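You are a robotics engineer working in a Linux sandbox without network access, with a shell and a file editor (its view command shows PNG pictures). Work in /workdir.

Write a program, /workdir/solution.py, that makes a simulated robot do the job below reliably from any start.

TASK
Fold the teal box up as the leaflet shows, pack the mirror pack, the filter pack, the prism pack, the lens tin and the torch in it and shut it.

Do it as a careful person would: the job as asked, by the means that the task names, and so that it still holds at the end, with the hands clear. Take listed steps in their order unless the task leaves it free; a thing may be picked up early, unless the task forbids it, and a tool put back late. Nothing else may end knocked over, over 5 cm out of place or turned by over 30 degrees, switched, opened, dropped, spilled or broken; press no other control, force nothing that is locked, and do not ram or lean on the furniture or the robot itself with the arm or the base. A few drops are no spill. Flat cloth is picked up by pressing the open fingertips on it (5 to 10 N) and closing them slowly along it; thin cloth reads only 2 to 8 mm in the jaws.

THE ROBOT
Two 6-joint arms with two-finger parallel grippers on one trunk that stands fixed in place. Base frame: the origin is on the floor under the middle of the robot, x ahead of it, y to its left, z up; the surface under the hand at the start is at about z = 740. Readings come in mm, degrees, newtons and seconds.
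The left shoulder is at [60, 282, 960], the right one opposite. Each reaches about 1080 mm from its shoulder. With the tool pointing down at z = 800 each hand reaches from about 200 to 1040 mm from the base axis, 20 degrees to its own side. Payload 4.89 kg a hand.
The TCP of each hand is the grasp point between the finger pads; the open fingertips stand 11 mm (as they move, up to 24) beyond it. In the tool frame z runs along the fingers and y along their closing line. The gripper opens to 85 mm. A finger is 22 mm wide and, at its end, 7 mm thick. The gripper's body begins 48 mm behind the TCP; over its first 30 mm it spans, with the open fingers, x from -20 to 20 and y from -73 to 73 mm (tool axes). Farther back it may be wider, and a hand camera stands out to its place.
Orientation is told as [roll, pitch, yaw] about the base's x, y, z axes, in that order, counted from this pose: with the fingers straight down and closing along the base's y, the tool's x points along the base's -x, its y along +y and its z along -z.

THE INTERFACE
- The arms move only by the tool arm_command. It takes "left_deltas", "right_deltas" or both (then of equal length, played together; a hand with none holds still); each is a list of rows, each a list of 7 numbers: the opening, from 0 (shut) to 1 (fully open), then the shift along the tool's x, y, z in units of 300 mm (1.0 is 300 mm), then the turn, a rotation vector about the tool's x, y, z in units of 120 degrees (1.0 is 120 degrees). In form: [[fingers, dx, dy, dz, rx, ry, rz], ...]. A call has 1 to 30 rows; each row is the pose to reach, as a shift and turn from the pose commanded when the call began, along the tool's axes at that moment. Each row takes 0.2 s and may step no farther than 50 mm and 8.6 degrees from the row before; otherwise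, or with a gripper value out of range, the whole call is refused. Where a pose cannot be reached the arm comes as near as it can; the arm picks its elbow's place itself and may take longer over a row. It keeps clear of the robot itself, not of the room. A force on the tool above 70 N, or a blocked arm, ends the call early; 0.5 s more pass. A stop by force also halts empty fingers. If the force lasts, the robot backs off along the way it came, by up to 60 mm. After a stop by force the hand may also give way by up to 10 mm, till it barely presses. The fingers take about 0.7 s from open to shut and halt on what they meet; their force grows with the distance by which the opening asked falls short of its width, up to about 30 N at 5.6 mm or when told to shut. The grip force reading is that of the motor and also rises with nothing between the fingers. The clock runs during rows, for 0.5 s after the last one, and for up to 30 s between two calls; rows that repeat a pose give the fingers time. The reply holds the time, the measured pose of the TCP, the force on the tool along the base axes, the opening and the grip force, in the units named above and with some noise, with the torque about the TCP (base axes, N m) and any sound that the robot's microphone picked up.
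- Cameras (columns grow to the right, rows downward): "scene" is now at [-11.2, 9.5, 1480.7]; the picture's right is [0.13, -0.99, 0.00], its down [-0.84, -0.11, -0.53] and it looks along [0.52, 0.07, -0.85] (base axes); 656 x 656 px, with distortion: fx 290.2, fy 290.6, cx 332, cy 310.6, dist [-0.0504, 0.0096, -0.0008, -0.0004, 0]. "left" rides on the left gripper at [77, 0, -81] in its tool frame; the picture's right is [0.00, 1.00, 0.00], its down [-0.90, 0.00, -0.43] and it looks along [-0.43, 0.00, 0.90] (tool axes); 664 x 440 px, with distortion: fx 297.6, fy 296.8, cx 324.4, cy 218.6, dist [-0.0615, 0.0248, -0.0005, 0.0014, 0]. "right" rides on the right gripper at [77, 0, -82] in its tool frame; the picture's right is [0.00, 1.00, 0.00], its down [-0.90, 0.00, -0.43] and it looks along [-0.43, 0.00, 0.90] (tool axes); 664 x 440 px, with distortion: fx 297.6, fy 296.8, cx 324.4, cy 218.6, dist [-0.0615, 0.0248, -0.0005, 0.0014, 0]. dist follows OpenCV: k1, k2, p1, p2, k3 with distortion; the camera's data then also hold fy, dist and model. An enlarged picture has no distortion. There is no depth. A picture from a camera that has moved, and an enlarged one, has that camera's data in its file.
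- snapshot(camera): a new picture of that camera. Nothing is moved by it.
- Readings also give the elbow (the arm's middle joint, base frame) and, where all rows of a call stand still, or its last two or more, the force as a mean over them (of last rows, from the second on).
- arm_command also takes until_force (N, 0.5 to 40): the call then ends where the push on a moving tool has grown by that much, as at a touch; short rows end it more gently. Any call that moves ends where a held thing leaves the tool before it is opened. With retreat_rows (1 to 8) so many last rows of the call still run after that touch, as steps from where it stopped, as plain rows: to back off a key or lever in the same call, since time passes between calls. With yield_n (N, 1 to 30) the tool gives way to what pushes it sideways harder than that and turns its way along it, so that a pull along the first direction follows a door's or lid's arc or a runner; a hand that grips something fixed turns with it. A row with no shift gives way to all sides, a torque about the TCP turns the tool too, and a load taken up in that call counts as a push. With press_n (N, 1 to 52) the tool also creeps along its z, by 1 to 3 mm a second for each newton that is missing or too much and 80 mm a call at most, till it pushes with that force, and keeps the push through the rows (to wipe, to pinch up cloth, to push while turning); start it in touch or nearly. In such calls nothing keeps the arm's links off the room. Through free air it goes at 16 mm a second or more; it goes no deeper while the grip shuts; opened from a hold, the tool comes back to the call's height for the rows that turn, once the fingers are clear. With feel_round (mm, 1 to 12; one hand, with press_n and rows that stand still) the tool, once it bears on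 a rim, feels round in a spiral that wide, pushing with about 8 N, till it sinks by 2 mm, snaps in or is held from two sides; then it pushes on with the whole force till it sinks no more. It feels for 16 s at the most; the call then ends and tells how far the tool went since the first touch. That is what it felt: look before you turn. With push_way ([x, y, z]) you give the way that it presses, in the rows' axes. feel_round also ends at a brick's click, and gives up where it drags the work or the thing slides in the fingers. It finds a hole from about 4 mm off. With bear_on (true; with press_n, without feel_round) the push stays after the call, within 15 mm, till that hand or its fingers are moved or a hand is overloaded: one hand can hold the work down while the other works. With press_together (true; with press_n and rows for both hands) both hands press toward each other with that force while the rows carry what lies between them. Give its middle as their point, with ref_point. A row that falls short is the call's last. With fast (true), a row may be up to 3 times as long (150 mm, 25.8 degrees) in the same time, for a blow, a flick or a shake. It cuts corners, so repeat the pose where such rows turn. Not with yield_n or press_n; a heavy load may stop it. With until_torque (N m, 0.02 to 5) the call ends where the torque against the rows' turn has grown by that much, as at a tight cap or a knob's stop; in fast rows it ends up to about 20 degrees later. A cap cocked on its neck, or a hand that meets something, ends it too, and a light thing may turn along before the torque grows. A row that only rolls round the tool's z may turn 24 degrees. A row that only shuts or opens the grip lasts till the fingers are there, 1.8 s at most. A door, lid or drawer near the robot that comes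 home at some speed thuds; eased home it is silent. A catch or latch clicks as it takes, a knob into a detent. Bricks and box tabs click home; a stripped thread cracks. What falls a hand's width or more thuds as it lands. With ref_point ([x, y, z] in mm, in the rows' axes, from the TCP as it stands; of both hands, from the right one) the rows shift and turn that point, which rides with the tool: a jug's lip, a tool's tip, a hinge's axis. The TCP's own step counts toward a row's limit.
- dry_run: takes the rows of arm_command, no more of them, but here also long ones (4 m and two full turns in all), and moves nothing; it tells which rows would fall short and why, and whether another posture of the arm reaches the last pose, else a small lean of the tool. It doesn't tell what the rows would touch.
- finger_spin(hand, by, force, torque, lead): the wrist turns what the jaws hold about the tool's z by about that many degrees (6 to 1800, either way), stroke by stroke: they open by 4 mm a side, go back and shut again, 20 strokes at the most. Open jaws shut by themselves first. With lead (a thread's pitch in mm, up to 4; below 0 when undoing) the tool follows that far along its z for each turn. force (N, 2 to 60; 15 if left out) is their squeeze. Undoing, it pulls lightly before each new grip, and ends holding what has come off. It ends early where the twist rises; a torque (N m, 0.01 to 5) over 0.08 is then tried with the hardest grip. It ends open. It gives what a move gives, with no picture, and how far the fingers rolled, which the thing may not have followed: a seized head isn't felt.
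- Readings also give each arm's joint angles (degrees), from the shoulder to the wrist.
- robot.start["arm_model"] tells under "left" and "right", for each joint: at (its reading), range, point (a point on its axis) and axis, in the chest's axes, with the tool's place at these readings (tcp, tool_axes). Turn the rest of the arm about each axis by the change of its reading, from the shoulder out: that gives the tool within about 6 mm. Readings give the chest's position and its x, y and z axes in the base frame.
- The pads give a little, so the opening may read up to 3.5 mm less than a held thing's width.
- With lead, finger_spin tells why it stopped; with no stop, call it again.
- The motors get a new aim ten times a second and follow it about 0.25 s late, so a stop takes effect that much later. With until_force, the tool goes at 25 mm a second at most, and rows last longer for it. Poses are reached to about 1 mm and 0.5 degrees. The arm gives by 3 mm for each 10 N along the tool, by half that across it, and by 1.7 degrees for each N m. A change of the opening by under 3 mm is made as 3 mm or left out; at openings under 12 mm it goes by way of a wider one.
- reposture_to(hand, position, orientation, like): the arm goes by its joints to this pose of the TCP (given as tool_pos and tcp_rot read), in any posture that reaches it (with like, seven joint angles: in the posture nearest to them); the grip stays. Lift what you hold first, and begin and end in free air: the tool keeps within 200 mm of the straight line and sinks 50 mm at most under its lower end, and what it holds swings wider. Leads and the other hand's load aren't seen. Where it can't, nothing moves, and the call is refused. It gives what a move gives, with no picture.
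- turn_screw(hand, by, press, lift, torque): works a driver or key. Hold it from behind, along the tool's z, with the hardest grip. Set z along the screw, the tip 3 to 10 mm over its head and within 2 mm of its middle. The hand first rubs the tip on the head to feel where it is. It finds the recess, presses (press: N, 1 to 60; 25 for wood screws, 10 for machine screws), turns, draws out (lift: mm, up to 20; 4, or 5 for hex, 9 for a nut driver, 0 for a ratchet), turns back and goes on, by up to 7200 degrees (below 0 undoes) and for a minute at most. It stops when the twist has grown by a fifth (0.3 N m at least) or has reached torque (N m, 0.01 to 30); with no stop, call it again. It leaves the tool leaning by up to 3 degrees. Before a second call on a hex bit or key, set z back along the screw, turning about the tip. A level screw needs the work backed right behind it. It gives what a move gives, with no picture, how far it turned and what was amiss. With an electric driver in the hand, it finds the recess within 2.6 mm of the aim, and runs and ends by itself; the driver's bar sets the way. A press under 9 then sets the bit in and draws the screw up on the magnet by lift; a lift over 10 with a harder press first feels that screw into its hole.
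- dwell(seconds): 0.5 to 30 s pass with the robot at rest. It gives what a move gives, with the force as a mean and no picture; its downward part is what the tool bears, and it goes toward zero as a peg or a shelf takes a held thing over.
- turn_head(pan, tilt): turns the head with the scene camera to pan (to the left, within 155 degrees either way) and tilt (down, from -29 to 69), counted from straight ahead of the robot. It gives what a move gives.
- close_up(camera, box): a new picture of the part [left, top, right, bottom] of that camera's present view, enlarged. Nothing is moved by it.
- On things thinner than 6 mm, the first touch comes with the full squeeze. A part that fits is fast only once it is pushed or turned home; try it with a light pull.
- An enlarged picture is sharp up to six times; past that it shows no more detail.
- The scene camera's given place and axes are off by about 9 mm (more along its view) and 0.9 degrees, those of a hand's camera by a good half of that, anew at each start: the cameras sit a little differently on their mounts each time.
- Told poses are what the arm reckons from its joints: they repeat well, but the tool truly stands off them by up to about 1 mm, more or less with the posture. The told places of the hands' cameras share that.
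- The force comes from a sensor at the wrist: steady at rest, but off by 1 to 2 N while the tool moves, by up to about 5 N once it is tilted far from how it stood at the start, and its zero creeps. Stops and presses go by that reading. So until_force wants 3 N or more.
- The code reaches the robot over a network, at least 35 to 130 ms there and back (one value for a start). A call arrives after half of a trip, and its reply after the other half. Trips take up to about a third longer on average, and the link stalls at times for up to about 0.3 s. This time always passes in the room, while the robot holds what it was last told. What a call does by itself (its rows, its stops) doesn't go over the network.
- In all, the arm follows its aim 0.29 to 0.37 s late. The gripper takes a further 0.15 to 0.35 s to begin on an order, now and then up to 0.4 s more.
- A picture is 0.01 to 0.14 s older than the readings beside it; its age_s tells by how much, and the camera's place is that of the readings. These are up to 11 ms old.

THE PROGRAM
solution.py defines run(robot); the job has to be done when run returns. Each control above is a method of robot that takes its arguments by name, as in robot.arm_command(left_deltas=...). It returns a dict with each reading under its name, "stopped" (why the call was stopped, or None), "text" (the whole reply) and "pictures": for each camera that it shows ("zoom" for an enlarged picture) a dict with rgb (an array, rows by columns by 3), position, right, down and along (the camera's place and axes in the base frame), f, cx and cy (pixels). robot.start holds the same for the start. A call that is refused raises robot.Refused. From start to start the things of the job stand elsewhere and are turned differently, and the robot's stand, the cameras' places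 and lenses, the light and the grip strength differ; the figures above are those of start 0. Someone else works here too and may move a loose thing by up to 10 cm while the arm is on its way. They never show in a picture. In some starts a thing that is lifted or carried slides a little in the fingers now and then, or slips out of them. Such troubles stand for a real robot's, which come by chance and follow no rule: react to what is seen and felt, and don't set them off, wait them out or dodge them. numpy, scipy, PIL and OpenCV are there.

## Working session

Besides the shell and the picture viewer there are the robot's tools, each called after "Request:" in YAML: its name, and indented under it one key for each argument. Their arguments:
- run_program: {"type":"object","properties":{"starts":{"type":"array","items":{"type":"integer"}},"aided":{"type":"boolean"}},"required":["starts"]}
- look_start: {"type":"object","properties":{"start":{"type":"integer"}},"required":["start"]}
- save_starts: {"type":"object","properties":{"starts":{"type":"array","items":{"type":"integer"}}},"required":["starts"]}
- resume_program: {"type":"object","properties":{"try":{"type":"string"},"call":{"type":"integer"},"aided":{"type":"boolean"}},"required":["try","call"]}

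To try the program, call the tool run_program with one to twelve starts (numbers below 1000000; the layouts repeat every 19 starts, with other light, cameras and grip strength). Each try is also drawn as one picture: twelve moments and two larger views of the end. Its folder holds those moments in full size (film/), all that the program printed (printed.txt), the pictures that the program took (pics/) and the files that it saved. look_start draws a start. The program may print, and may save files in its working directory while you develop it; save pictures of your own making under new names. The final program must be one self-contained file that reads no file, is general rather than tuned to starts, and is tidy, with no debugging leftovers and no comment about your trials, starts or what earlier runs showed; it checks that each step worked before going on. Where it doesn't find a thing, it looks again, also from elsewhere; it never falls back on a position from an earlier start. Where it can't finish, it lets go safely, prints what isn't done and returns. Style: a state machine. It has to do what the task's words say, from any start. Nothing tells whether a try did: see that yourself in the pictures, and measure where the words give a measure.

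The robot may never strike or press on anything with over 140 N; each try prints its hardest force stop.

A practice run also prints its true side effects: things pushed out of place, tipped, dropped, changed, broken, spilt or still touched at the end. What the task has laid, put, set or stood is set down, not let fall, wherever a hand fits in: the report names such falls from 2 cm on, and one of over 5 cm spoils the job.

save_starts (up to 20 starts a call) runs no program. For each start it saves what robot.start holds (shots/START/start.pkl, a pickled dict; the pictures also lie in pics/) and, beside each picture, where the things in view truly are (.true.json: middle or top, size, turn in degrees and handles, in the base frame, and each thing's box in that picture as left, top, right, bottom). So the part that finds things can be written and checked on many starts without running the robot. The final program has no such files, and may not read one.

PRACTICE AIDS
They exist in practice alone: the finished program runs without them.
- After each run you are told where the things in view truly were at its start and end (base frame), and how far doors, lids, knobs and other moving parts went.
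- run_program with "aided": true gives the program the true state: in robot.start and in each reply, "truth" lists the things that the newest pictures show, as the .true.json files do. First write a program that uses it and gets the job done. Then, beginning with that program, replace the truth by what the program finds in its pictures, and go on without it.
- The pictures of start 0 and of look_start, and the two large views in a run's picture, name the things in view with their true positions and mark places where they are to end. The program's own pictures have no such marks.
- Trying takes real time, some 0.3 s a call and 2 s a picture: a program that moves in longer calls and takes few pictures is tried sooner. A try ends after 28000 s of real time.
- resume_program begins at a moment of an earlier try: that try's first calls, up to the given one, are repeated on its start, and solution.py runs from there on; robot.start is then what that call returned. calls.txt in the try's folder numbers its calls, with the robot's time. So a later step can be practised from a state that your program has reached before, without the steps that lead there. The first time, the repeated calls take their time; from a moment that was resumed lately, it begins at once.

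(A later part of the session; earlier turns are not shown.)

```bash
cd /workdir; grep -v "^    #" runs/041_start0/log.txt | cut -c1-210 | head -130
```

```text
== find_blank  #0 0s
  FIND_BLANK #15 26s cpu1.0 x=474.9(-1.1) y=216.7(+0.7) heading=9.6(-0.4) agree 97.6,98.1,96.3,92.7,95.1  
  mounts {'left': '0.1,-1.0,1.3,-0.4,-0.4,0.1', 'right': '1.1,-0.1,5.1,-0.0,-0.2,-0.2'}
== raise_first_side  #15 26s
  CONFIRM #23 44s cpu0.0 x=475.4(-0.6) y=217.4(+1.4) heading=9.5(-0.5) agree 89.8  
  INSPECT #44 97s cpu0.2 x=475.6(-1.4) y=217.6(+0.6) heading=9.7(-0.3) rs=88.0(+0.6) rfe=-14.6(-0.6) rbe=-14.3(-0.4) agree 95.8,92.3  
== slide_box (array([515., 288.]),) #44 97s
  CONFIRM #46 100s cpu0.0 x=475.6(-1.4) y=218.1(+1.1) heading=9.7(-0.3) agree 82.1  
  INSPECT #58 123s cpu0.2 x=514.9(-1.1) y=287.2(+0.2) heading=0.1(+0.1) agree 96.1,93.6  
== raise_second_side  #58 123s
  CONFIRM #63 135s cpu0.0 x=515.1(-0.9) y=286.9(-0.1) heading=0.1(+0.1) agree 89.6  
  INSPECT #84 188s cpu0.2 x=515.7(-1.3) y=287.1(+0.1) heading=0.2(+0.2) ls=87.8(+0.5) lfe=-14.7(-1.1) lbe=2.1(+15.7) agree 73.7,88.3 OFF lbe 
== fold_ears  #84 188s
  CONFIRM #89 200s cpu0.0 x=516.3(-0.7) y=287.7(+0.7) heading=0.1(+0.1) agree 81.9  
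  INSPECT #111 267s cpu0.2 x=516.6(-1.4) y=287.6(+0.6) heading=0.1(+0.1) rs=84.8(+0.2) rfe=80.3(+0.2) rbe=86.7(-0.0) agree 69.0,87.6  
== fold_ears  #111 267s
  CONFIRM #116 280s cpu0.0 x=516.8(-1.2) y=287.2(+0.2) heading=0.1(+0.1) agree 83.9  
  INSPECT #138 351s cpu0.2 x=517.2(-0.8) y=287.9(+0.9) heading=0.2(+0.2) ls=85.9(+0.6) lfe=81.4(+1.1) lbe=86.8(+0.4) agree 90.4,87.9  
== raise_front_wall  #138 351s
  CONFIRM #143 364s cpu0.0 x=517.9(-0.1) y=288.1(+1.1) heading=0.3(+0.3) agree 92.4  
  INSPECT #165 419s cpu0.2 x=518.5(-1.5) y=288.6(+0.6) heading=0.4(+0.4) fw=1.9(+1.2) wt=-0.4(-1.5) iw=0.6(-0.2) lfe=82.1(+1.9) rfe=81.9(+1.9) agree 83.1,85.9  
== raise_front_wall  #165 419s
  CONFIRM #170 432s cpu0.0 x=519.3(-0.7) y=288.6(+0.6) heading=0.4(+0.4) agree 91.4  
  INSPECT #192 488s cpu0.2 x=519.3(-1.7) y=289.2(+0.2) heading=0.5(+0.5) fw=1.1(+0.8) wt=-0.4(-1.6) iw=1.2(-0.1) lfe=82.3(+2.1) rfe=82.5(+2.6) agree 83.2,86.5  
== raise_front_wall  #192 488s
  CONFIRM #197 501s cpu0.0 x=520.6(-0.4) y=289.4(+0.4) heading=0.6(+0.6) agree 86.5  
  INSPECT #219 558s cpu0.2 x=520.9(-1.1) y=289.7(+0.7) heading=0.5(-0.5) fw=0.8(-0.1) wt=0.2(-1.1) iw=2.2(+1.0) lfe=82.3(+2.2) rfe=82.1(+2.2) agree 82.8,90.0  
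== raise_front_wall  #219 558s
  CONFIRM #224 571s cpu0.0 x=521.8(-0.2) y=289.9(+0.9) heading=0.6(-0.4) agree 87.9  
  INSPECT #246 627s cpu0.2 x=522.2(-0.8) y=290.0(+1.0) heading=0.6(-0.4) fw=1.5(+0.8) wt=-0.6(-1.9) iw=1.8(+0.5) lfe=81.8(+1.7) rfe=81.6(+1.8) agree 82.6,86.2  
== raise_front_wall  #246 627s
  CONFIRM #251 640s cpu0.0 x=522.6(-0.4) y=290.1(+1.1) heading=0.6(-0.4) agree 90.9  
  INSPECT #273 697s cpu0.2 x=523.8(-1.2) y=290.6(+0.6) heading=0.7(-0.3) fw=52.2(+0.2) wt=31.6(+0.9) iw=17.1(-0.4) lfe=83.4(+1.0) rfe=84.0(+1.6) agree 80.0,62.6  
== roll_front_wall  #273 697s
  CONFIRM #278 710s cpu0.0 x=525.4(+0.4) y=290.7(+0.7) heading=0.7(-0.3) agree 67.3  
  INSPECT #305 758s cpu0.2 x=524.5(-1.5) y=291.3(+1.3) heading=0.6(-0.4) fw=89.5(+0.1) wt=88.1(-0.6) iw=90.0(-0.4) ls=89.6(-0.1) lfe=78.5(-11.1) rs=90.1(+0.4) rfe=78.6(-11.0) agree 64.2,87.0 OFF lfe,rfe 
== slide_box ((440.0, 290.0),) #305 758s
  CONFIRM #307 761s cpu0.0 x=525.5(-0.5) y=291.0(+1.0) heading=0.6(-0.4) agree 79.6  
  INSPECT #319 784s cpu0.2 x=443.3(-1.7) y=291.2(+0.2) heading=-0.2(-0.2) agree 64.9,85.5  
== lift_lid  #319 784s
  CONFIRM #324 795s cpu0.0 x=443.9(-1.1) y=292.0(+1.0) heading=-0.2(-0.2) agree 99.1  
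  INSPECT #344 845s cpu0.2 x=443.6(-1.4) y=292.3(+0.3) heading=0.1(+0.1) bw=0.6(+0.6) lid=22.0(-0.8) flap=1.6(+0.2) agree 64.2,86.7  
== raise_back_wall  #344 845s
  CONFIRM #349 857s cpu0.1 x=443.7(-1.3) y=292.0(-0.0) heading=0.2(+0.2) agree 78.5  
  INSPECT #366 902s cpu0.2 x=444.2(-0.8) y=293.5(+0.5) heading=0.6(-0.4) bw=42.3(-1.0) lid=25.9(+0.8) lw=2.0(+1.4) agree 68.1,81.0  
== fold_wing  #366 902s
  CONFIRM #371 915s cpu0.0 x=444.1(-0.9) y=293.6(+0.6) heading=0.7(-0.3) agree 70.9  
  INSPECT #388 953s cpu0.2 x=445.5(-1.5) y=293.2(+0.2) heading=0.4(+0.4) bw=43.4(-0.2) lid=25.8(-0.0) lw=70.9(+0.7) agree 64.5,82.4  
== fold_wing  #388 953s
  OVERRIDDEN the box is not where it was
  CONFIRM #393 965s cpu0.0 x=445.5(-1.5) y=293.2(+0.2) heading=0.4(+0.4) agree 49.4  
  OVERRIDDEN a pose is out of reach
  INSPECT #405 997s cpu0.0 x=449.0(+0.0) y=292.0(+0.0) heading=0.0(+0.0) bw=43.6(+0.0) lid=26.4(+0.0) rw=69.5(+0.0) agree   
== fold_flap  #405 997s
  OVERRIDDEN the box is not where it was
  CONFIRM #412 1012s cpu0.0 x=449.0(+0.0) y=292.0(+0.0) heading=0.0(+0.0) agree 31.7  
  INSPECT #429 1054s cpu0.3 x=448.3(-1.7) y=293.6(+0.6) heading=-0.3(-0.3) bw=35.4(+0.2) lid=24.6(-0.8) flap=73.1(-0.7) agree 70.5,80.0  
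== pack_good  #429 1054s
  GOOD mirror pack pic432 reach 280: ('486.3,-92.4,744.0', np.float64(89.5)) truth ([486.0, -93.0, 753.0], -90.0)
  GOOD mirror pack pic434 reach 25: ('487.2,-92.0,744.0', np.float64(90.4)) truth ([486.0, -93.0, 753.0], -90.0)
  CONFIRM #441 1073s cpu0.0 x=449.4(-0.6) y=293.1(+0.1) heading=0.0(+0.0) agree 76.7  
  GOOD mirror pack pic440 reach 15: ('497.6,157.7,804.8', np.float64(0.3)) truth ([499.0, 158.0, 813.0], 180.0)
pack_good: a pose is out of reach
  INSPECT #450 1089s cpu0.3 x=448.1(-1.9) y=293.6(+0.6) heading=-0.2(-0.2) agree 67.4,81.0  
== pack_good  #450 1089s
  GOOD mirror pack pic453 reach 280: None truth ([487.0, 122.0, 749.0], -178.0)
  GOOD mirror pack pic455 reach 280: ('486.0,124.4,744.0', np.float64(2.6)) truth ([487.0, 122.0, 749.0], -178.0)
  GOOD mirror pack pic457 reach 25: ('484.2,122.3,744.0', np.float64(2.3)) truth ([487.0, 122.0, 749.0], -178.0)
  GOOD mirror pack pic460 reach 25: ('484.5,122.1,744.0', np.float64(2.3)) truth ([487.0, 122.0, 749.0], -178.0)
  CONFIRM #467 1110s cpu0.0 x=449.2(-0.8) y=293.0(+0.0) heading=-0.0(-0.0) agree 67.5  
  GOOD mirror pack pic466 reach 15: ('497.2,158.7,804.8', np.float64(-0.5)) truth ([501.0, 159.0, 810.0], 180.0)
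pack_good: a pose is out of reach
  INSPECT #476 1125s cpu0.3 x=448.2(-1.8) y=293.6(+0.6) heading=-0.2(-0.2) agree 67.8,81.1  
== pack_good  #476 1125s
  GOOD mirror pack pic479 reach 280: ('489.7,129.5,744.0', np.float64(7.8)) truth ([491.0, 128.0, 749.0], -171.0)
  GOOD mirror pack pic481 reach 25: ('488.3,127.9,744.0', np.float64(8.1)) truth ([491.0, 128.0, 749.0], -171.0)
  CONFIRM #488 1140s cpu0.0 x=449.2(-0.8) y=293.2(+0.2) heading=-0.0(-0.0) agree 67.3  
  GOOD mirror pack pic487 reach 15: ('498.3,159.0,804.8', np.float64(0.4)) truth ([503.0, 159.0, 809.0], -179.0)
pack_good: a pose is out of reach
let_go: a pose is out of reach
  INSPECT #497 1155s cpu0.3 x=448.4(-1.6) y=293.5(+0.5) heading=-0.2(-0.2) agree 66.2,85.2  
== pack_good  #497 1155s
  GOOD mirror pack pic500 reach 280: ('474.7,77.5,744.0', np.float64(0.8)) truth ([476.0, 77.0, 749.0], -178.0)
  GOOD mirror pack pic502 reach 25: ('473.2,76.5,744.0', np.float64(1.8)) truth ([476.0, 77.0, 749.0], -178.0)
pack_good: a good has slipped out of the fingers
  INSPECT #516 1186s cpu0.3 x=448.2(-1.8) y=293.6(+0.6) heading=-0.2(-0.2) agree 68.7,82.1  
== pack_good  #516 1186s
  GOOD mirror pack pic519 reach 280: ('477.6,87.5,744.0', np.float64(-0.5)) truth ([478.0, 86.0, 749.0], -179.0)
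  GOOD mirror pack pic521 reach 25: ('475.5,86.1,744.0', np.float64(1.1)) truth ([478.0, 86.0, 749.0], -179.0)
  GOOD mirror pack pic524 reach 25: ('475.7,85.7,744.0', np.float64(0.7)) truth ([478.0, 86.0, 749.0], -179.0)
  CONFIRM #531 1205s cpu0.0 x=449.7(-0.3) y=293.1(+0.1) heading=-0.0(-0.0) agree 70.9  
  GOOD mirror pack pic530 reach 15: ('498.6,158.3,804.8', np.float64(0.4)) truth ([503.0, 159.0, 810.0], 180.0)
pack_good: a pose is out of reach
  INSPECT #540 1220s cpu0.3 x=448.3(-1.7) y=293.4(+0.4) heading=-0.2(-0.2) agree 66.8,81.8  
== pack_good  #540 1220s
  GOOD mirror pack pic543 reach 280: ('492.5,138.9,744.0', np.float64(4.7)) truth ([494.0, 138.0, 749.0], -175.0)
  GOOD mirror pack pic545 reach 25: ('491.6,137.3,744.0', np.float64(5.0)) truth ([494.0, 138.0, 749.0], -175.0)
  CONFIRM #552 1235s cpu0.0 x=449.3(-0.7) y=293.1(+0.1) heading=-0.1(-0.1) agree 68.5  
  GOOD mirror pack pic551 reach 15: ('498.5,158.8,804.8', np.float64(0.1)) truth ([502.0, 159.0, 810.0], -180.0)
pack_good: a pose is out of reach
  INSPECT #561 1250s cpu0.3 x=448.4(-1.6) y=293.7(+0.7) heading=-0.2(-0.2) agree 69.9,81.2  
== pack_good  #561 1250s
  GOOD mirror pack pic564 reach 280: ('498.8,157.4,744.0', np.float64(0.4)) truth ([500.0, 157.0, 749.0], -179.0)
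  GOOD mirror pack pic566 reach 25: ('497.2,156.6,744.0', np.float64(0.6)) truth ([500.0, 157.0, 749.0], -179.0)
  CONFIRM #573 1266s cpu0.0 x=449.5(-0.5) y=293.2(+0.2) heading=-0.1(-0.1) agree 71.0  
  GOOD mirror pack pic572 reach 15: ('498.8,158.2,804.8', np.float64(0.3)) truth ([503.0, 159.0, 810.0], 179.0)
pack_good: a pose is out of reach
  INSPECT #582 1281s cpu0.3 x=448.3(-1.7) y=293.6(+0.6) heading=-0.2(-0.2) agree 67.4,78.9  
== pack_good  #582 1281s
  GOOD mirror pack pic585 reach 280: ('491.1,126.3,744.0', np.float64(8.6)) truth ([492.0, 125.0, 749.0], -170.0)
  GOOD mirror pack pic587 reach 25: ('490.3,124.8,744.0', np.float64(10.7)) truth ([492.0, 125.0, 749.0], -170.0)
pack_good: a good has slipped out of the fingers
  INSPECT #601 1311s cpu0.3 x=448.3(-1.7) y=293.8(+0.8) heading=-0.2(-0.2) agree 65.8,82.8  
== pack_good  #601 1311s
  GOOD mirror pack pic604 reach 280: ('499.5,159.9,744.0', np.float64(0.0)) truth ([501.0, 158.0, 749.0], -180.0)
  GOOD mirror pack pic606 reach 25: ('498.3,158.7,744.0', np.float64(0.8)) truth ([501.0, 158.0, 749.0], -180.0)
  CONFIRM #613 1327s cpu0.0 x=449.6(-0.4) y=293.2(+0.2) heading=-0.0(-0.0) agree 71.2  
  GOOD mirror pack pic612 reach 15: ('498.0,158.5,804.8', np.float64(0.3)) truth ([502.0, 158.0, 809.0], -180.0)
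pack_good: a pose is out of reach
  INSPECT #622 1342s cpu0.3 x=448.4(-1.6) y=293.7(+0.7) heading=-0.2(-0.2) agree 68.4,83.1  
== pack_good  #622 1342s
  GOOD mirror pack pic625 reach 280: ('492.1,136.1,744.0', np.float64(-2.5)) truth ([493.0, 135.0, 749.0], 176.0)
  GOOD mirror pack pic627 reach 25: ('490.8,134.8,744.0', np.float64(-3.4)) truth ([493.0, 135.0, 749.0], 176.0)
  CONFIRM #634 1358s cpu0.0 x=449.6(-0.4) y=293.4(+0.4) heading=-0.1(-0.1) agree 65.8  
  GOOD mirror pack pic633 reach 15: ('498.0,157.7,804.8', np.float64(0.3)) truth ([502.0, 158.0, 810.0], 179.0)
pack_good: a pose is out of reach
  INSPECT #643 1373s cpu0.3 x=448.4(-1.6) y=293.7(+0.7) heading=-0.2(-0.2) agree 69.3,82.7  
== pack_good  #643 1373s
  GOOD mirror pack pic646 reach 280: ('493.2,146.0,744.0', np.float64(5.2)) truth ([495.0, 145.0, 749.0], -173.0)
  GOOD mirror pack pic648 reach 25: ('492.3,144.3,744.0', np.float64(5.9)) truth ([495.0, 145.0, 749.0], -173.0)
```

```bash
cd /workdir; grep -E -v "^    #[0-9]+ [0-9]+s" runs/041_start18/log.txt | cut -c1-330 | head -14; grep dry_run runs/041_start0/log.txt | head -3 | cut -c1-330
```

```text
== find_blank  #0 0s
  FIND_BLANK #18 35s cpu1.0 x=517.3(+0.3) y=191.3(-0.7) heading=124.3(+0.3) agree 98.5,98.5,96.4,96.1,92.0  
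  mounts {'left': '-2.7,-3.4,-2.1,-0.0,-0.2,0.2', 'right': '0.5,-0.4,4.7,-0.4,-0.5,-0.3'}
== raise_first_side  #18 35s
    #21 dry_run left hand would fall short: row 2, 3, 4, 5 (row 2: joint 6 at its end (1 is at the shoulder); short by 26.0 mm and 37.0 degrees; another posture of the arm reaches the last pose)
    #22 dry_run left hand would fall short: row 2, 3, 4, 5 (row 2: joint 6 at its end (1 is at the shoulder); short by 30.0 mm and 40.0 degrees; another posture of the arm reaches the last pose)
    #23 dry_run left hand would fall short: row 2, 3, 4, 5 (row 2: joint 6 at its end (1 is at the shoulder); short by 23.0 mm and 35.0 degrees; another posture of the arm reaches the last pose)
    #24 dry_run left hand would fall short: row 2, 3, 4, 5 (row 2: joint 6 at its end (1 is at the shoulder); short by 31.0 mm and 41.0 degrees; another posture of the arm reaches the last pose)
    #25 dry_run left hand would fall short: row 2, 3, 4, 5 (row 2: joint 6 at its end (1 is at the shoulder); short by 29.0 mm and 39.0 degrees; another posture of the arm reaches the last pose)
    #26 dry_run left hand would fall short: row 2, 3, 4, 5 (row 2: joint 6 at its end (1 is at the shoulder); short by 28.0 mm and 39.0 degrees; another posture of the arm reaches the last pose)
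raise_first_side: no side of the blank is in reach
  INSPECT #34 52s cpu0.2 x=517.4(+0.4) y=191.5(-0.5) heading=124.3(+0.3) agree 96.4,98.8  
== raise_first_side  #34 52s
    #37 dry_run left hand would fall short: row 2, 3, 4, 5 (row 2: joint 6 at its end (1 is at the shoulder); short by 26.0 mm and 37.0 degrees; another posture of the arm reaches the last pose)
    #18 dry_run every row is in reach
```

```bash
cd /workdir; grep -E -v "^    #" runs/041_start7/log.txt | cut -c1-190 | head -52; sed -n '/^== raise_front_wall  #138/,/INSPECT/p;/^== raise_front_wall  #246/,/INSPECT/p' runs/041_start0/log.txt | cut -c1-200;  grep -h "!!" runs/041_start0/log.txt | cut -c1-260 | head -12
```

```text
== find_blank  #0 0s
  FIND_BLANK #16 27s cpu1.0 x=420.0(+0.0) y=222.1(+0.1) heading=43.1(+0.1) agree 98.9,98.6,96.7,91.3,96.1  
  mounts {'left': '0.9,2.8,-3.0,0.5,0.4,-0.1', 'right': '-1.3,3.0,2.0,0.2,0.4,-0.5'}
== raise_first_side  #16 27s
  CONFIRM #24 45s cpu0.0 x=420.0(+0.0) y=222.1(+0.1) heading=43.1(+0.1) agree 84.9  
  INSPECT #45 96s cpu0.2 x=419.8(-0.2) y=222.9(-0.1) heading=43.3(+0.3) rs=87.0(+0.3) rfe=-12.9(-0.2) rbe=-13.3(-0.6) agree 97.5,97.4  
== slide_box (array([515., 288.]),) #45 96s
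  CONFIRM #47 99s cpu0.0 x=419.5(-0.5) y=223.3(+0.3) heading=43.3(+0.3) agree 89.7  
  INSPECT #59 122s cpu0.2 x=514.5(-0.5) y=287.4(+0.4) heading=0.3(+0.3) agree 97.2,96.7  
== raise_second_side  #59 122s
  CONFIRM #64 134s cpu0.0 x=515.0(-0.0) y=287.2(+0.2) heading=0.4(+0.4) agree 86.5  
  INSPECT #85 187s cpu0.2 x=515.6(-0.4) y=287.3(+0.3) heading=0.5(+0.5) ls=87.2(+0.0) lfe=-13.4(-0.3) lbe=-14.3(-1.2) agree 87.8,94.5  
== fold_ears  #85 187s
  CONFIRM #90 199s cpu0.0 x=516.1(+0.1) y=287.4(+0.4) heading=0.5(+0.5) agree 86.2  
  INSPECT #112 265s cpu0.2 x=516.3(+0.3) y=287.7(+0.7) heading=0.4(+0.4) rs=84.0(+0.1) rfe=80.2(-0.5) rbe=86.9(+0.2) agree 85.4,92.6  
== fold_ears  #112 265s
  CONFIRM #117 278s cpu0.0 x=517.4(+1.4) y=287.5(-0.5) heading=0.5(+0.5) agree 84.0  
  INSPECT #139 348s cpu0.2 x=516.9(-0.1) y=288.1(+0.1) heading=0.5(+0.5) ls=86.0(+0.1) lfe=80.4(-0.5) lbe=85.8(+0.3) agree 88.0,89.3  
== raise_front_wall  #139 348s
  CONFIRM #144 362s cpu0.0 x=518.0(+1.0) y=289.4(+1.4) heading=0.6(+0.6) agree 92.3  
  INSPECT #166 417s cpu0.2 x=518.8(-0.2) y=288.2(+0.2) heading=0.7(-0.3) fw=52.1(+0.1) wt=31.1(+0.2) iw=16.2(-0.2) lfe=82.0(-0.6) rfe=82.9(+0.3) agree 83.5,75.0  
== roll_front_wall  #166 417s
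  CONFIRM #171 430s cpu0.0 x=519.3(+0.3) y=289.2(+1.2) heading=0.9(-0.1) agree 69.9  
  INSPECT #198 479s cpu0.2 x=519.6(-0.4) y=288.6(-0.4) heading=0.7(+0.7) fw=88.7(-0.7) wt=89.2(+0.2) iw=90.0(-0.2) ls=88.9(-0.7) lfe=81.3(-8.3) rs=89.2(-0.0) rfe=81.3(-8.3) agree 63.8,89.4 O
== slide_box ((440.0, 290.0),) #198 479s
  CONFIRM #200 481s cpu0.0 x=520.9(+0.9) y=288.7(-0.3) heading=0.9(+0.9) agree 72.8  
  INSPECT #212 504s cpu0.2 x=438.7(-0.3) y=290.1(+0.1) heading=0.0(+0.0) agree 64.0,87.5  
== lift_lid  #212 504s
  CONFIRM #217 516s cpu0.1 x=438.4(-0.6) y=289.8(-0.2) heading=0.0(+0.0) agree 99.2  
  INSPECT #237 566s cpu0.2 x=438.9(-0.1) y=291.3(+0.3) heading=0.3(+0.3) bw=1.1(+1.1) lid=22.7(-1.2) flap=0.7(-0.7) agree 60.5,85.8  
== raise_back_wall  #237 566s
  CONFIRM #242 579s cpu0.0 x=439.4(+0.4) y=290.7(-0.3) heading=0.4(+0.4) agree 78.5  
  INSPECT #259 624s cpu0.2 x=439.7(-0.3) y=292.3(+0.3) heading=0.7(+0.7) bw=40.5(-0.2) lid=27.5(+0.2) lw=0.8(+0.3) agree 64.3,82.4  
== fold_wing  #259 624s
  CONFIRM #264 636s cpu0.0 x=439.8(-0.2) y=291.9(-0.1) heading=0.7(+0.7) agree 74.0  
  INSPECT #281 674s cpu0.2 x=440.8(-0.2) y=293.0(+0.0) heading=1.0(-0.0) bw=40.3(+0.1) lid=27.1(-0.3) lw=70.2(-0.1) agree 62.0,81.7  
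== fold_wing  #281 674s
  CONFIRM #286 686s cpu0.0 x=441.0(+0.0) y=292.9(-0.1) heading=1.0(+0.0) agree 59.5  
  OVERRIDDEN a pose is out of reach
  INSPECT #298 715s cpu0.0 x=442.0(+0.0) y=294.0(+0.0) heading=1.0(+0.0) bw=40.2(+0.0) lid=27.0(+0.0) rw=69.8(+0.0) agree   
== fold_flap  #298 715s
  CONFIRM #305 729s cpu0.0 x=441.0(-1.0) y=294.3(-0.7) heading=1.1(+0.1) agree 58.6  
  INSPECT #322 771s cpu0.3 x=442.1(-0.9) y=295.5(+0.5) heading=1.3(+0.3) bw=35.5(+1.2) lid=22.9(-2.1) flap=73.4(-0.2) agree 66.8,83.5  
== pack_good  #322 771s
  GOOD mirror pack pic325 reach 280: ('482.9,-99.3,744.0', np.float64(87.7)) truth ([482.0, -100.0, 753.0], -93.0)
  GOOD mirror pack pic327 reach 25: ('482.0,-99.7,744.0', np.float64(88.4)) truth ([482.0, -100.0, 753.0], -93.0)
  CONFIRM #334 790s cpu0.0 x=443.1(+0.1) y=296.8(+1.8) heading=1.3(+0.3) agree 79.2  
  GOOD mirror pack pic333 reach 15: ('495.8,163.1,804.8', np.float64(2.2)) truth ([496.0, 162.0, 813.0], -179.0)
pack_good: a pose is out of reach
  INSPECT #343 805s cpu0.3 x=442.3(-0.7) y=295.5(+0.5) heading=1.3(+0.3) agree 65.8,83.1  
== pack_good  #343 805s
  GOOD mirror pack pic346 reach 280: ('489.4,154.2,744.0', np.float64(10.7)) truth ([490.0, 154.0, 749.0], -169.0)
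== raise_front_wall  #138 351s
    #139 355s L 35.0,30.5,67.8 F 0.9,1.0,-0.7 g0 | fw=0 wt=0 lfe=80 rfe=80
    #140 358s R -212.8,0.0,116.9 F 0.1,-0.4,-0.4 g85 | fw=0 wt=0 iw=-0 lfe=80
    #141 362s L 35.4,30.3,7.4 F 0.6,1.1,0.6 g0 | fw=0 wt=0 iw=-0 lfe=80 !! stopped in row 17 (left hand): the force on the tool changed by as much as was asked; the commanded pose now lies on the row'
    #142 364s L 35.3,30.2,6.8 F -6.3,-1.3,28.3 g0 | fw=0 wt=0 iw=-0 lfe=80
  CONFIRM #143 364s cpu0.0 x=517.9(-0.1) y=288.1(+1.1) heading=0.3(+0.3) agree 92.4  
    #144 365s l 34.7,30.0,6.7 F -6.5,-1.8,31.3 g0 | R -214.1,-1.0,-1.0 F -0.3,-0.1,-0.3 g85 | fw=0 wt=0 iw=-0 lfe=80
    #145 367s l 34.7,30.1,6.7 F -6.4,-1.1,31.2 g0 | R -214.4,-0.8,-13.0 F 0.7,-0.3,0.7 g85 | fw=0 wt=0 iw=-0 lfe=80 !! stopped in row 5 (right hand): the force on the tool changed by as much as was as
    #146 368s l 34.8,30.1,6.7 F -6.1,-1.5,31.4 g0 | R -216.0,-1.0,-12.6 F 0.3,-0.1,-0.5 g85 | fw=0 wt=0 iw=-0 lfe=80
    #147 370s l 34.9,30.1,6.7 F -5.7,-1.4,30.9 g0 | R -208.9,-0.6,-13.1 F -1.8,0.8,1.0 g85 | fw=-0 wt=0 iw=-0 lfe=80 rfe=80
    #148 371s l 35.2,30.2,6.7 F -5.3,-1.0,30.5 g0 | R -208.3,-0.7,-12.9 F -5.6,-0.2,-0.4 g85 | fw=0 wt=0 iw=-0 lfe=80 rfe=80
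    #149 373s l 35.6,30.4,6.7 F -4.4,-0.8,30.5 g0 | R -207.6,-2.1,-10.1 F -5.0,-0.2,-1.0 g85 | fw=2 wt=1 iw=1 lfe=80 rfe=80
    #150 376s l 35.8,30.4,6.7 F -4.0,-1.0,30.4 g0 | R -207.4,-1.3,-9.4 F -3.1,1.2,-1.3 g85 | fw=2 wt=1 iw=1 lfe=80 rfe=80
    #151 378s l 36.1,30.5,6.7 F -3.7,-0.8,30.3 g0 | R -204.4,-1.7,-12.9 F -2.3,-0.5,-0.7 g85 | fw=2 wt=1 iw=1 lfe=80 rfe=80
    #152 383s l 36.2,30.5,6.7 F -3.4,-0.5,30.0 g0 | R -159.7,-0.5,60.6 F -0.5,-0.3,-1.0 g85 | fw=1 wt=1 iw=1 lfe=80 rfe=80
    #153 385s l 36.2,30.6,6.7 F -3.4,-0.4,30.7 g0 | R -104.1,-1.2,74.8 F -0.2,0.0,-1.0 g85 | fw=1 wt=1 iw=1 lfe=80 rfe=80
    #154 389s l 36.4,30.5,6.9 F -3.1,-0.3,29.8 g0 | R -59.3,-0.6,36.6 F 0.0,0.2,0.0 g85 | fw=1 wt=1 lfe=80 rfe=80
    #155 400s l 36.5,30.6,6.9 F -2.8,-0.4,30.0 g0 | fw=1 wt=1 lfe=80 rfe=80
    #156 404s l 36.5,30.6,6.9 F -2.3,-0.1,30.1 g0 | R -168.2,-0.7,106.0 F 0.5,0.4,-0.9 g85 | fw=1 wt=1 iw=1 lfe=80
    #157 405s L 34.3,30.3,98.6 F 0.7,0.9,-1.1 g0 | fw=1 wt=1 iw=1 lfe=80 rfe=80
    #158 407s R -167.6,-0.4,109.6 F 0.2,0.2,-1.2 g85 | fw=1 wt=1 iw=1 lfe=80 rfe=80
    #159 408s R -167.7,-0.2,129.3 F 0.3,-0.2,-0.9 g85 | fw=1 wt=1 iw=1 lfe=80 rfe=80
    #160 412s R -80.3,-349.9,190.9 F 0.2,0.4,-0.7 g85 | fw=1 wt=1 lfe=80 rfe=80
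    #161 413s L 34.5,30.4,239.7 F 0.7,1.1,-1.6 g0 | fw=1 lfe=80 rfe=80
    #162 415s L 116.7,24.4,239.9 F -0.3,0.0,-0.2 g85 | 
    #164 419s L 8.8,-0.0,239.6 F 0.6,0.5,0.4 g85 | fw=1 lfe=80 rfe=80
  INSPECT #165 419s cpu0.2 x=518.5(-1.5) y=288.6(+0.6) heading=0.4(+0.4) fw=1.9(+1.2) wt=-0.4(-1.5) iw=0.6(-0.2) lfe=82.1(+1.9) rfe=81.9(+1.9) agree 83.1,85.9  
== raise_front_wall  #246 627s
    #247 631s L 35.3,30.2,67.8 F 0.1,0.9,-0.6 g0 | fw=1 wt=1 lfe=80 rfe=80
    #248 634s R -212.6,-0.3,116.3 F -0.2,0.0,-0.2 g85 | fw=1 wt=1 iw=1 lfe=80
    #249 639s L 35.9,30.5,7.5 F 0.7,0.6,-0.1 g0 | fw=1 wt=1 iw=1 lfe=80 !! stopped in row 17 (left hand): the force on the tool changed by as much as was asked; the commanded pose now lies on the row'
    #250 640s L 35.9,30.5,7.1 F -6.1,-1.2,28.5 g0 | fw=1 wt=1 iw=1 lfe=80
  CONFIRM #251 640s cpu0.0 x=522.6(-0.4) y=290.1(+1.1) heading=0.6(-0.4) agree 90.9  
    #252 641s l 35.6,30.3,7.0 F -6.5,-1.9,31.7 g0 | R -213.9,-0.7,-1.4 F 0.1,0.1,-0.1 g85 | fw=1 wt=1 iw=1 lfe=80
    #253 643s l 35.7,30.3,7.0 F -6.4,-1.4,31.1 g0 | R -214.5,-0.7,-13.3 F 0.1,-0.3,-0.2 g85 | fw=1 wt=1 iw=1 lfe=80 !! stopped in row 5 (right hand): the force on the tool changed by as much as was as
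    #254 645s l 35.7,30.4,7.0 F -6.2,-1.6,30.9 g0 | R -215.0,-0.2,-12.9 F -0.8,0.0,1.6 g85 | fw=1 wt=1 iw=1 lfe=80
    #255 647s l 35.9,30.4,7.0 F -5.8,-1.1,30.9 g0 | R -208.6,-0.1,-13.0 F -3.9,0.8,2.8 g85 | fw=1 wt=1 iw=1 lfe=80 rfe=80
    #256 648s l 36.0,30.5,7.0 F -5.1,-1.3,30.6 g0 | R -208.1,-0.1,-12.9 F -5.9,0.2,2.7 g85 | fw=1 wt=1 iw=1 lfe=80 rfe=80
    #257 650s l 36.3,30.3,6.6 F -4.8,-1.3,30.4 g0 | R -207.2,-1.4,-10.3 F -4.2,-0.2,0.9 g85 | fw=4 wt=2 iw=1 lfe=80 rfe=80
    #258 652s l 36.4,30.2,6.6 F -4.1,-1.2,30.5 g0 | R -207.0,-0.6,-10.6 F -2.3,1.4,0.6 g85 | fw=4 wt=2 iw=1 lfe=80 rfe=80
    #259 655s l 36.5,30.3,6.6 F -3.9,-1.3,30.2 g0 | R -204.0,-0.6,-13.5 F -4.3,-1.3,2.1 g85 | fw=3 wt=2 iw=1 lfe=80 rfe=80
    #260 660s l 36.8,30.4,6.6 F -3.3,-1.1,29.9 g0 | R -159.8,-0.1,61.1 F -3.2,0.3,0.4 g85 | fw=42 wt=13 iw=12 lfe=81 rfe=80
    #261 662s l 36.9,30.8,6.8 F -2.9,-0.5,30.0 g0 | R -103.6,-0.2,74.6 F -1.8,-0.5,0.6 g85 | fw=83 wt=8 iw=7 lfe=88 rfe=88
    #262 666s l 37.0,30.8,6.8 F -2.4,-0.7,29.7 g0 | R -59.0,0.5,41.2 F -3.4,-1.8,8.4 g86 | fw=92 wt=52 iw=36 lfe=101 rfe=101
    #263 676s l 37.3,30.9,6.7 F -1.7,-0.6,29.5 g0 | r -58.7,0.5,40.7 F -2.1,-0.9,7.3 g86 | fw=91 wt=56 iw=33 lfe=101 rfe=101
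    #264 680s l 37.3,30.9,6.8 F -1.8,-0.6,30.2 g0 | R -167.4,-0.1,106.4 F 0.5,0.1,-0.6 g85 | fw=52 wt=31 iw=18 lfe=82
    #265 682s L 34.7,30.2,98.7 F -0.3,0.7,-1.2 g0 | fw=52 wt=31 iw=18 lfe=82 rfe=82
    #266 685s R -168.0,-0.2,109.7 F 0.3,0.2,-0.5 g85 | fw=52 wt=31 iw=18 lfe=82 rfe=82
    #267 686s R -167.8,-0.3,129.5 F -0.1,0.0,-0.5 g85 | fw=52 wt=31 iw=18 lfe=82 rfe=82
    #268 689s R -84.9,-348.8,189.9 F 0.0,0.1,-0.3 g85 | fw=52 wt=31 iw=18 lfe=82
    #269 691s L 34.6,30.5,239.6 F 0.0,0.7,-1.0 g0 | wt=31 iw=18 lfe=82
    #270 693s L 116.7,24.5,240.4 F 0.0,0.2,0.9 g85 | iw=18
    #272 697s L 8.3,0.0,239.8 F 0.3,-0.2,1.0 g85 | wt=31 iw=18 lfe=82 rfe=82
  INSPECT #273 697s cpu0.2 x=523.8(-1.2) y=290.6(+0.6) heading=0.7(-0.3) fw=52.2(+0.2) wt=31.6(+0.9) iw=17.1(-0.4) lfe=83.4(+1.0) rfe=84.0(+1.6) agree 80.0,62.6  
    #21 42s L 0.1,30.0,6.7 F 1.0,0.2,-0.2 g0 | rs=0 rfe=-0 !! stopped in row 17 (left hand): the force on the tool changed by as much as was asked; the commanded pose now lies on the row's lin
    #25 47s l -0.6,29.6,6.1 F -4.3,-1.0,28.3 g0 | R -1.3,-153.5,-13.4 F -0.0,-0.3,-0.3 g85 | rs=0 rfe=-0 rbe=0 !! stopped in row 5 (right hand): the force on the tool changed by as much as was asked; the commanded pose now lies on the row's lin
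    #61 134s R -0.4,-30.4,6.3 F 0.6,0.2,0.9 g0 | ls=0 lfe=0 !! stopped in row 17 (right hand): the force on the tool changed by as much as was asked; the commanded pose now lies on the row's li
    #65 139s L -0.3,152.3,-13.1 F 0.3,0.7,2.3 g85 | r -0.3,-30.1,5.8 F -5.9,-5.6,31.1 g0 | ls=0 lfe=0 lbe=0 !! stopped in row 5 (left hand): the force on the tool changed by as much as was asked; the commanded pose now lies on the row's line
    #87 199s L 0.3,29.6,6.8 F 1.1,0.5,0.2 g0 | rs=87 rfe=-14 !! stopped in row 17 (left hand): the force on the tool changed by as much as was asked; the commanded pose now lies on the row's lin
    #114 278s R -0.4,-29.7,6.5 F 0.8,-0.2,0.9 g0 | ls=87 lfe=-14 !! stopped in row 17 (right hand): the force on the tool changed by as much as was asked; the commanded pose now lies on the row's li
    #141 362s L 35.4,30.3,7.4 F 0.6,1.1,0.6 g0 | fw=0 wt=0 iw=-0 lfe=80 !! stopped in row 17 (left hand): the force on the tool changed by as much as was asked; the commanded pose now lies on the row's lin
    #145 367s l 34.7,30.1,6.7 F -6.4,-1.1,31.2 g0 | R -214.4,-0.8,-13.0 F 0.7,-0.3,0.7 g85 | fw=0 wt=0 iw=-0 lfe=80 !! stopped in row 5 (right hand): the force on the tool changed by as much as was asked; the commanded pose now lies on the row's lin
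    #168 431s L 35.8,29.9,7.3 F 0.9,1.0,-0.3 g0 | fw=1 wt=1 iw=1 lfe=80 !! stopped in row 17 (left hand): the force on the tool changed by as much as was asked; the commanded pose now lies on the row's lin
    #172 436s l 35.0,29.8,6.9 F -6.0,-1.4,30.7 g0 | R -215.0,-0.8,-12.9 F 0.4,-0.0,0.2 g85 | fw=1 wt=1 iw=1 lfe=80 !! stopped in row 5 (right hand): the force on the tool changed by as much as was asked; the commanded pose now lies on the row's lin
    #195 500s L 35.8,29.6,7.5 F 0.7,0.9,0.1 g0 | fw=0 wt=1 iw=1 lfe=80 !! stopped in row 17 (left hand): the force on the tool changed by as much as was asked; the commanded pose now lies on the row's lin
    #199 504s l 34.6,29.8,6.7 F -6.9,-1.5,31.2 g0 | R -215.4,-0.6,-12.8 F 0.3,0.1,-0.2 g85 | fw=0 wt=1 iw=1 lfe=80 !! stopped in row 5 (right hand): the force on the tool changed by as much as was asked; the commanded pose now lies on the row's lin
```

```bash
cd /workdir && wc -l dev/final/*.py && ls runs | tail -20
```

```text
   63 dev/final/00_head.py
  119 dev/final/10_model.py
  198 dev/final/20_vision.py
   70 dev/final/30_goods.py
  178 dev/final/40_arms.py
  113 dev/final/50_poses.py
  599 dev/final/60_job.py
 1340 total
029_start0
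030_start0
031_start0
032_start0
033_start0
034_start0
035_start0
036_start0
037_start0
038_start0
039_start1
039_start14
039_start5
039_start7
040_start1
040_start5
040_start7
041_start0
041_start18
041_start7
```

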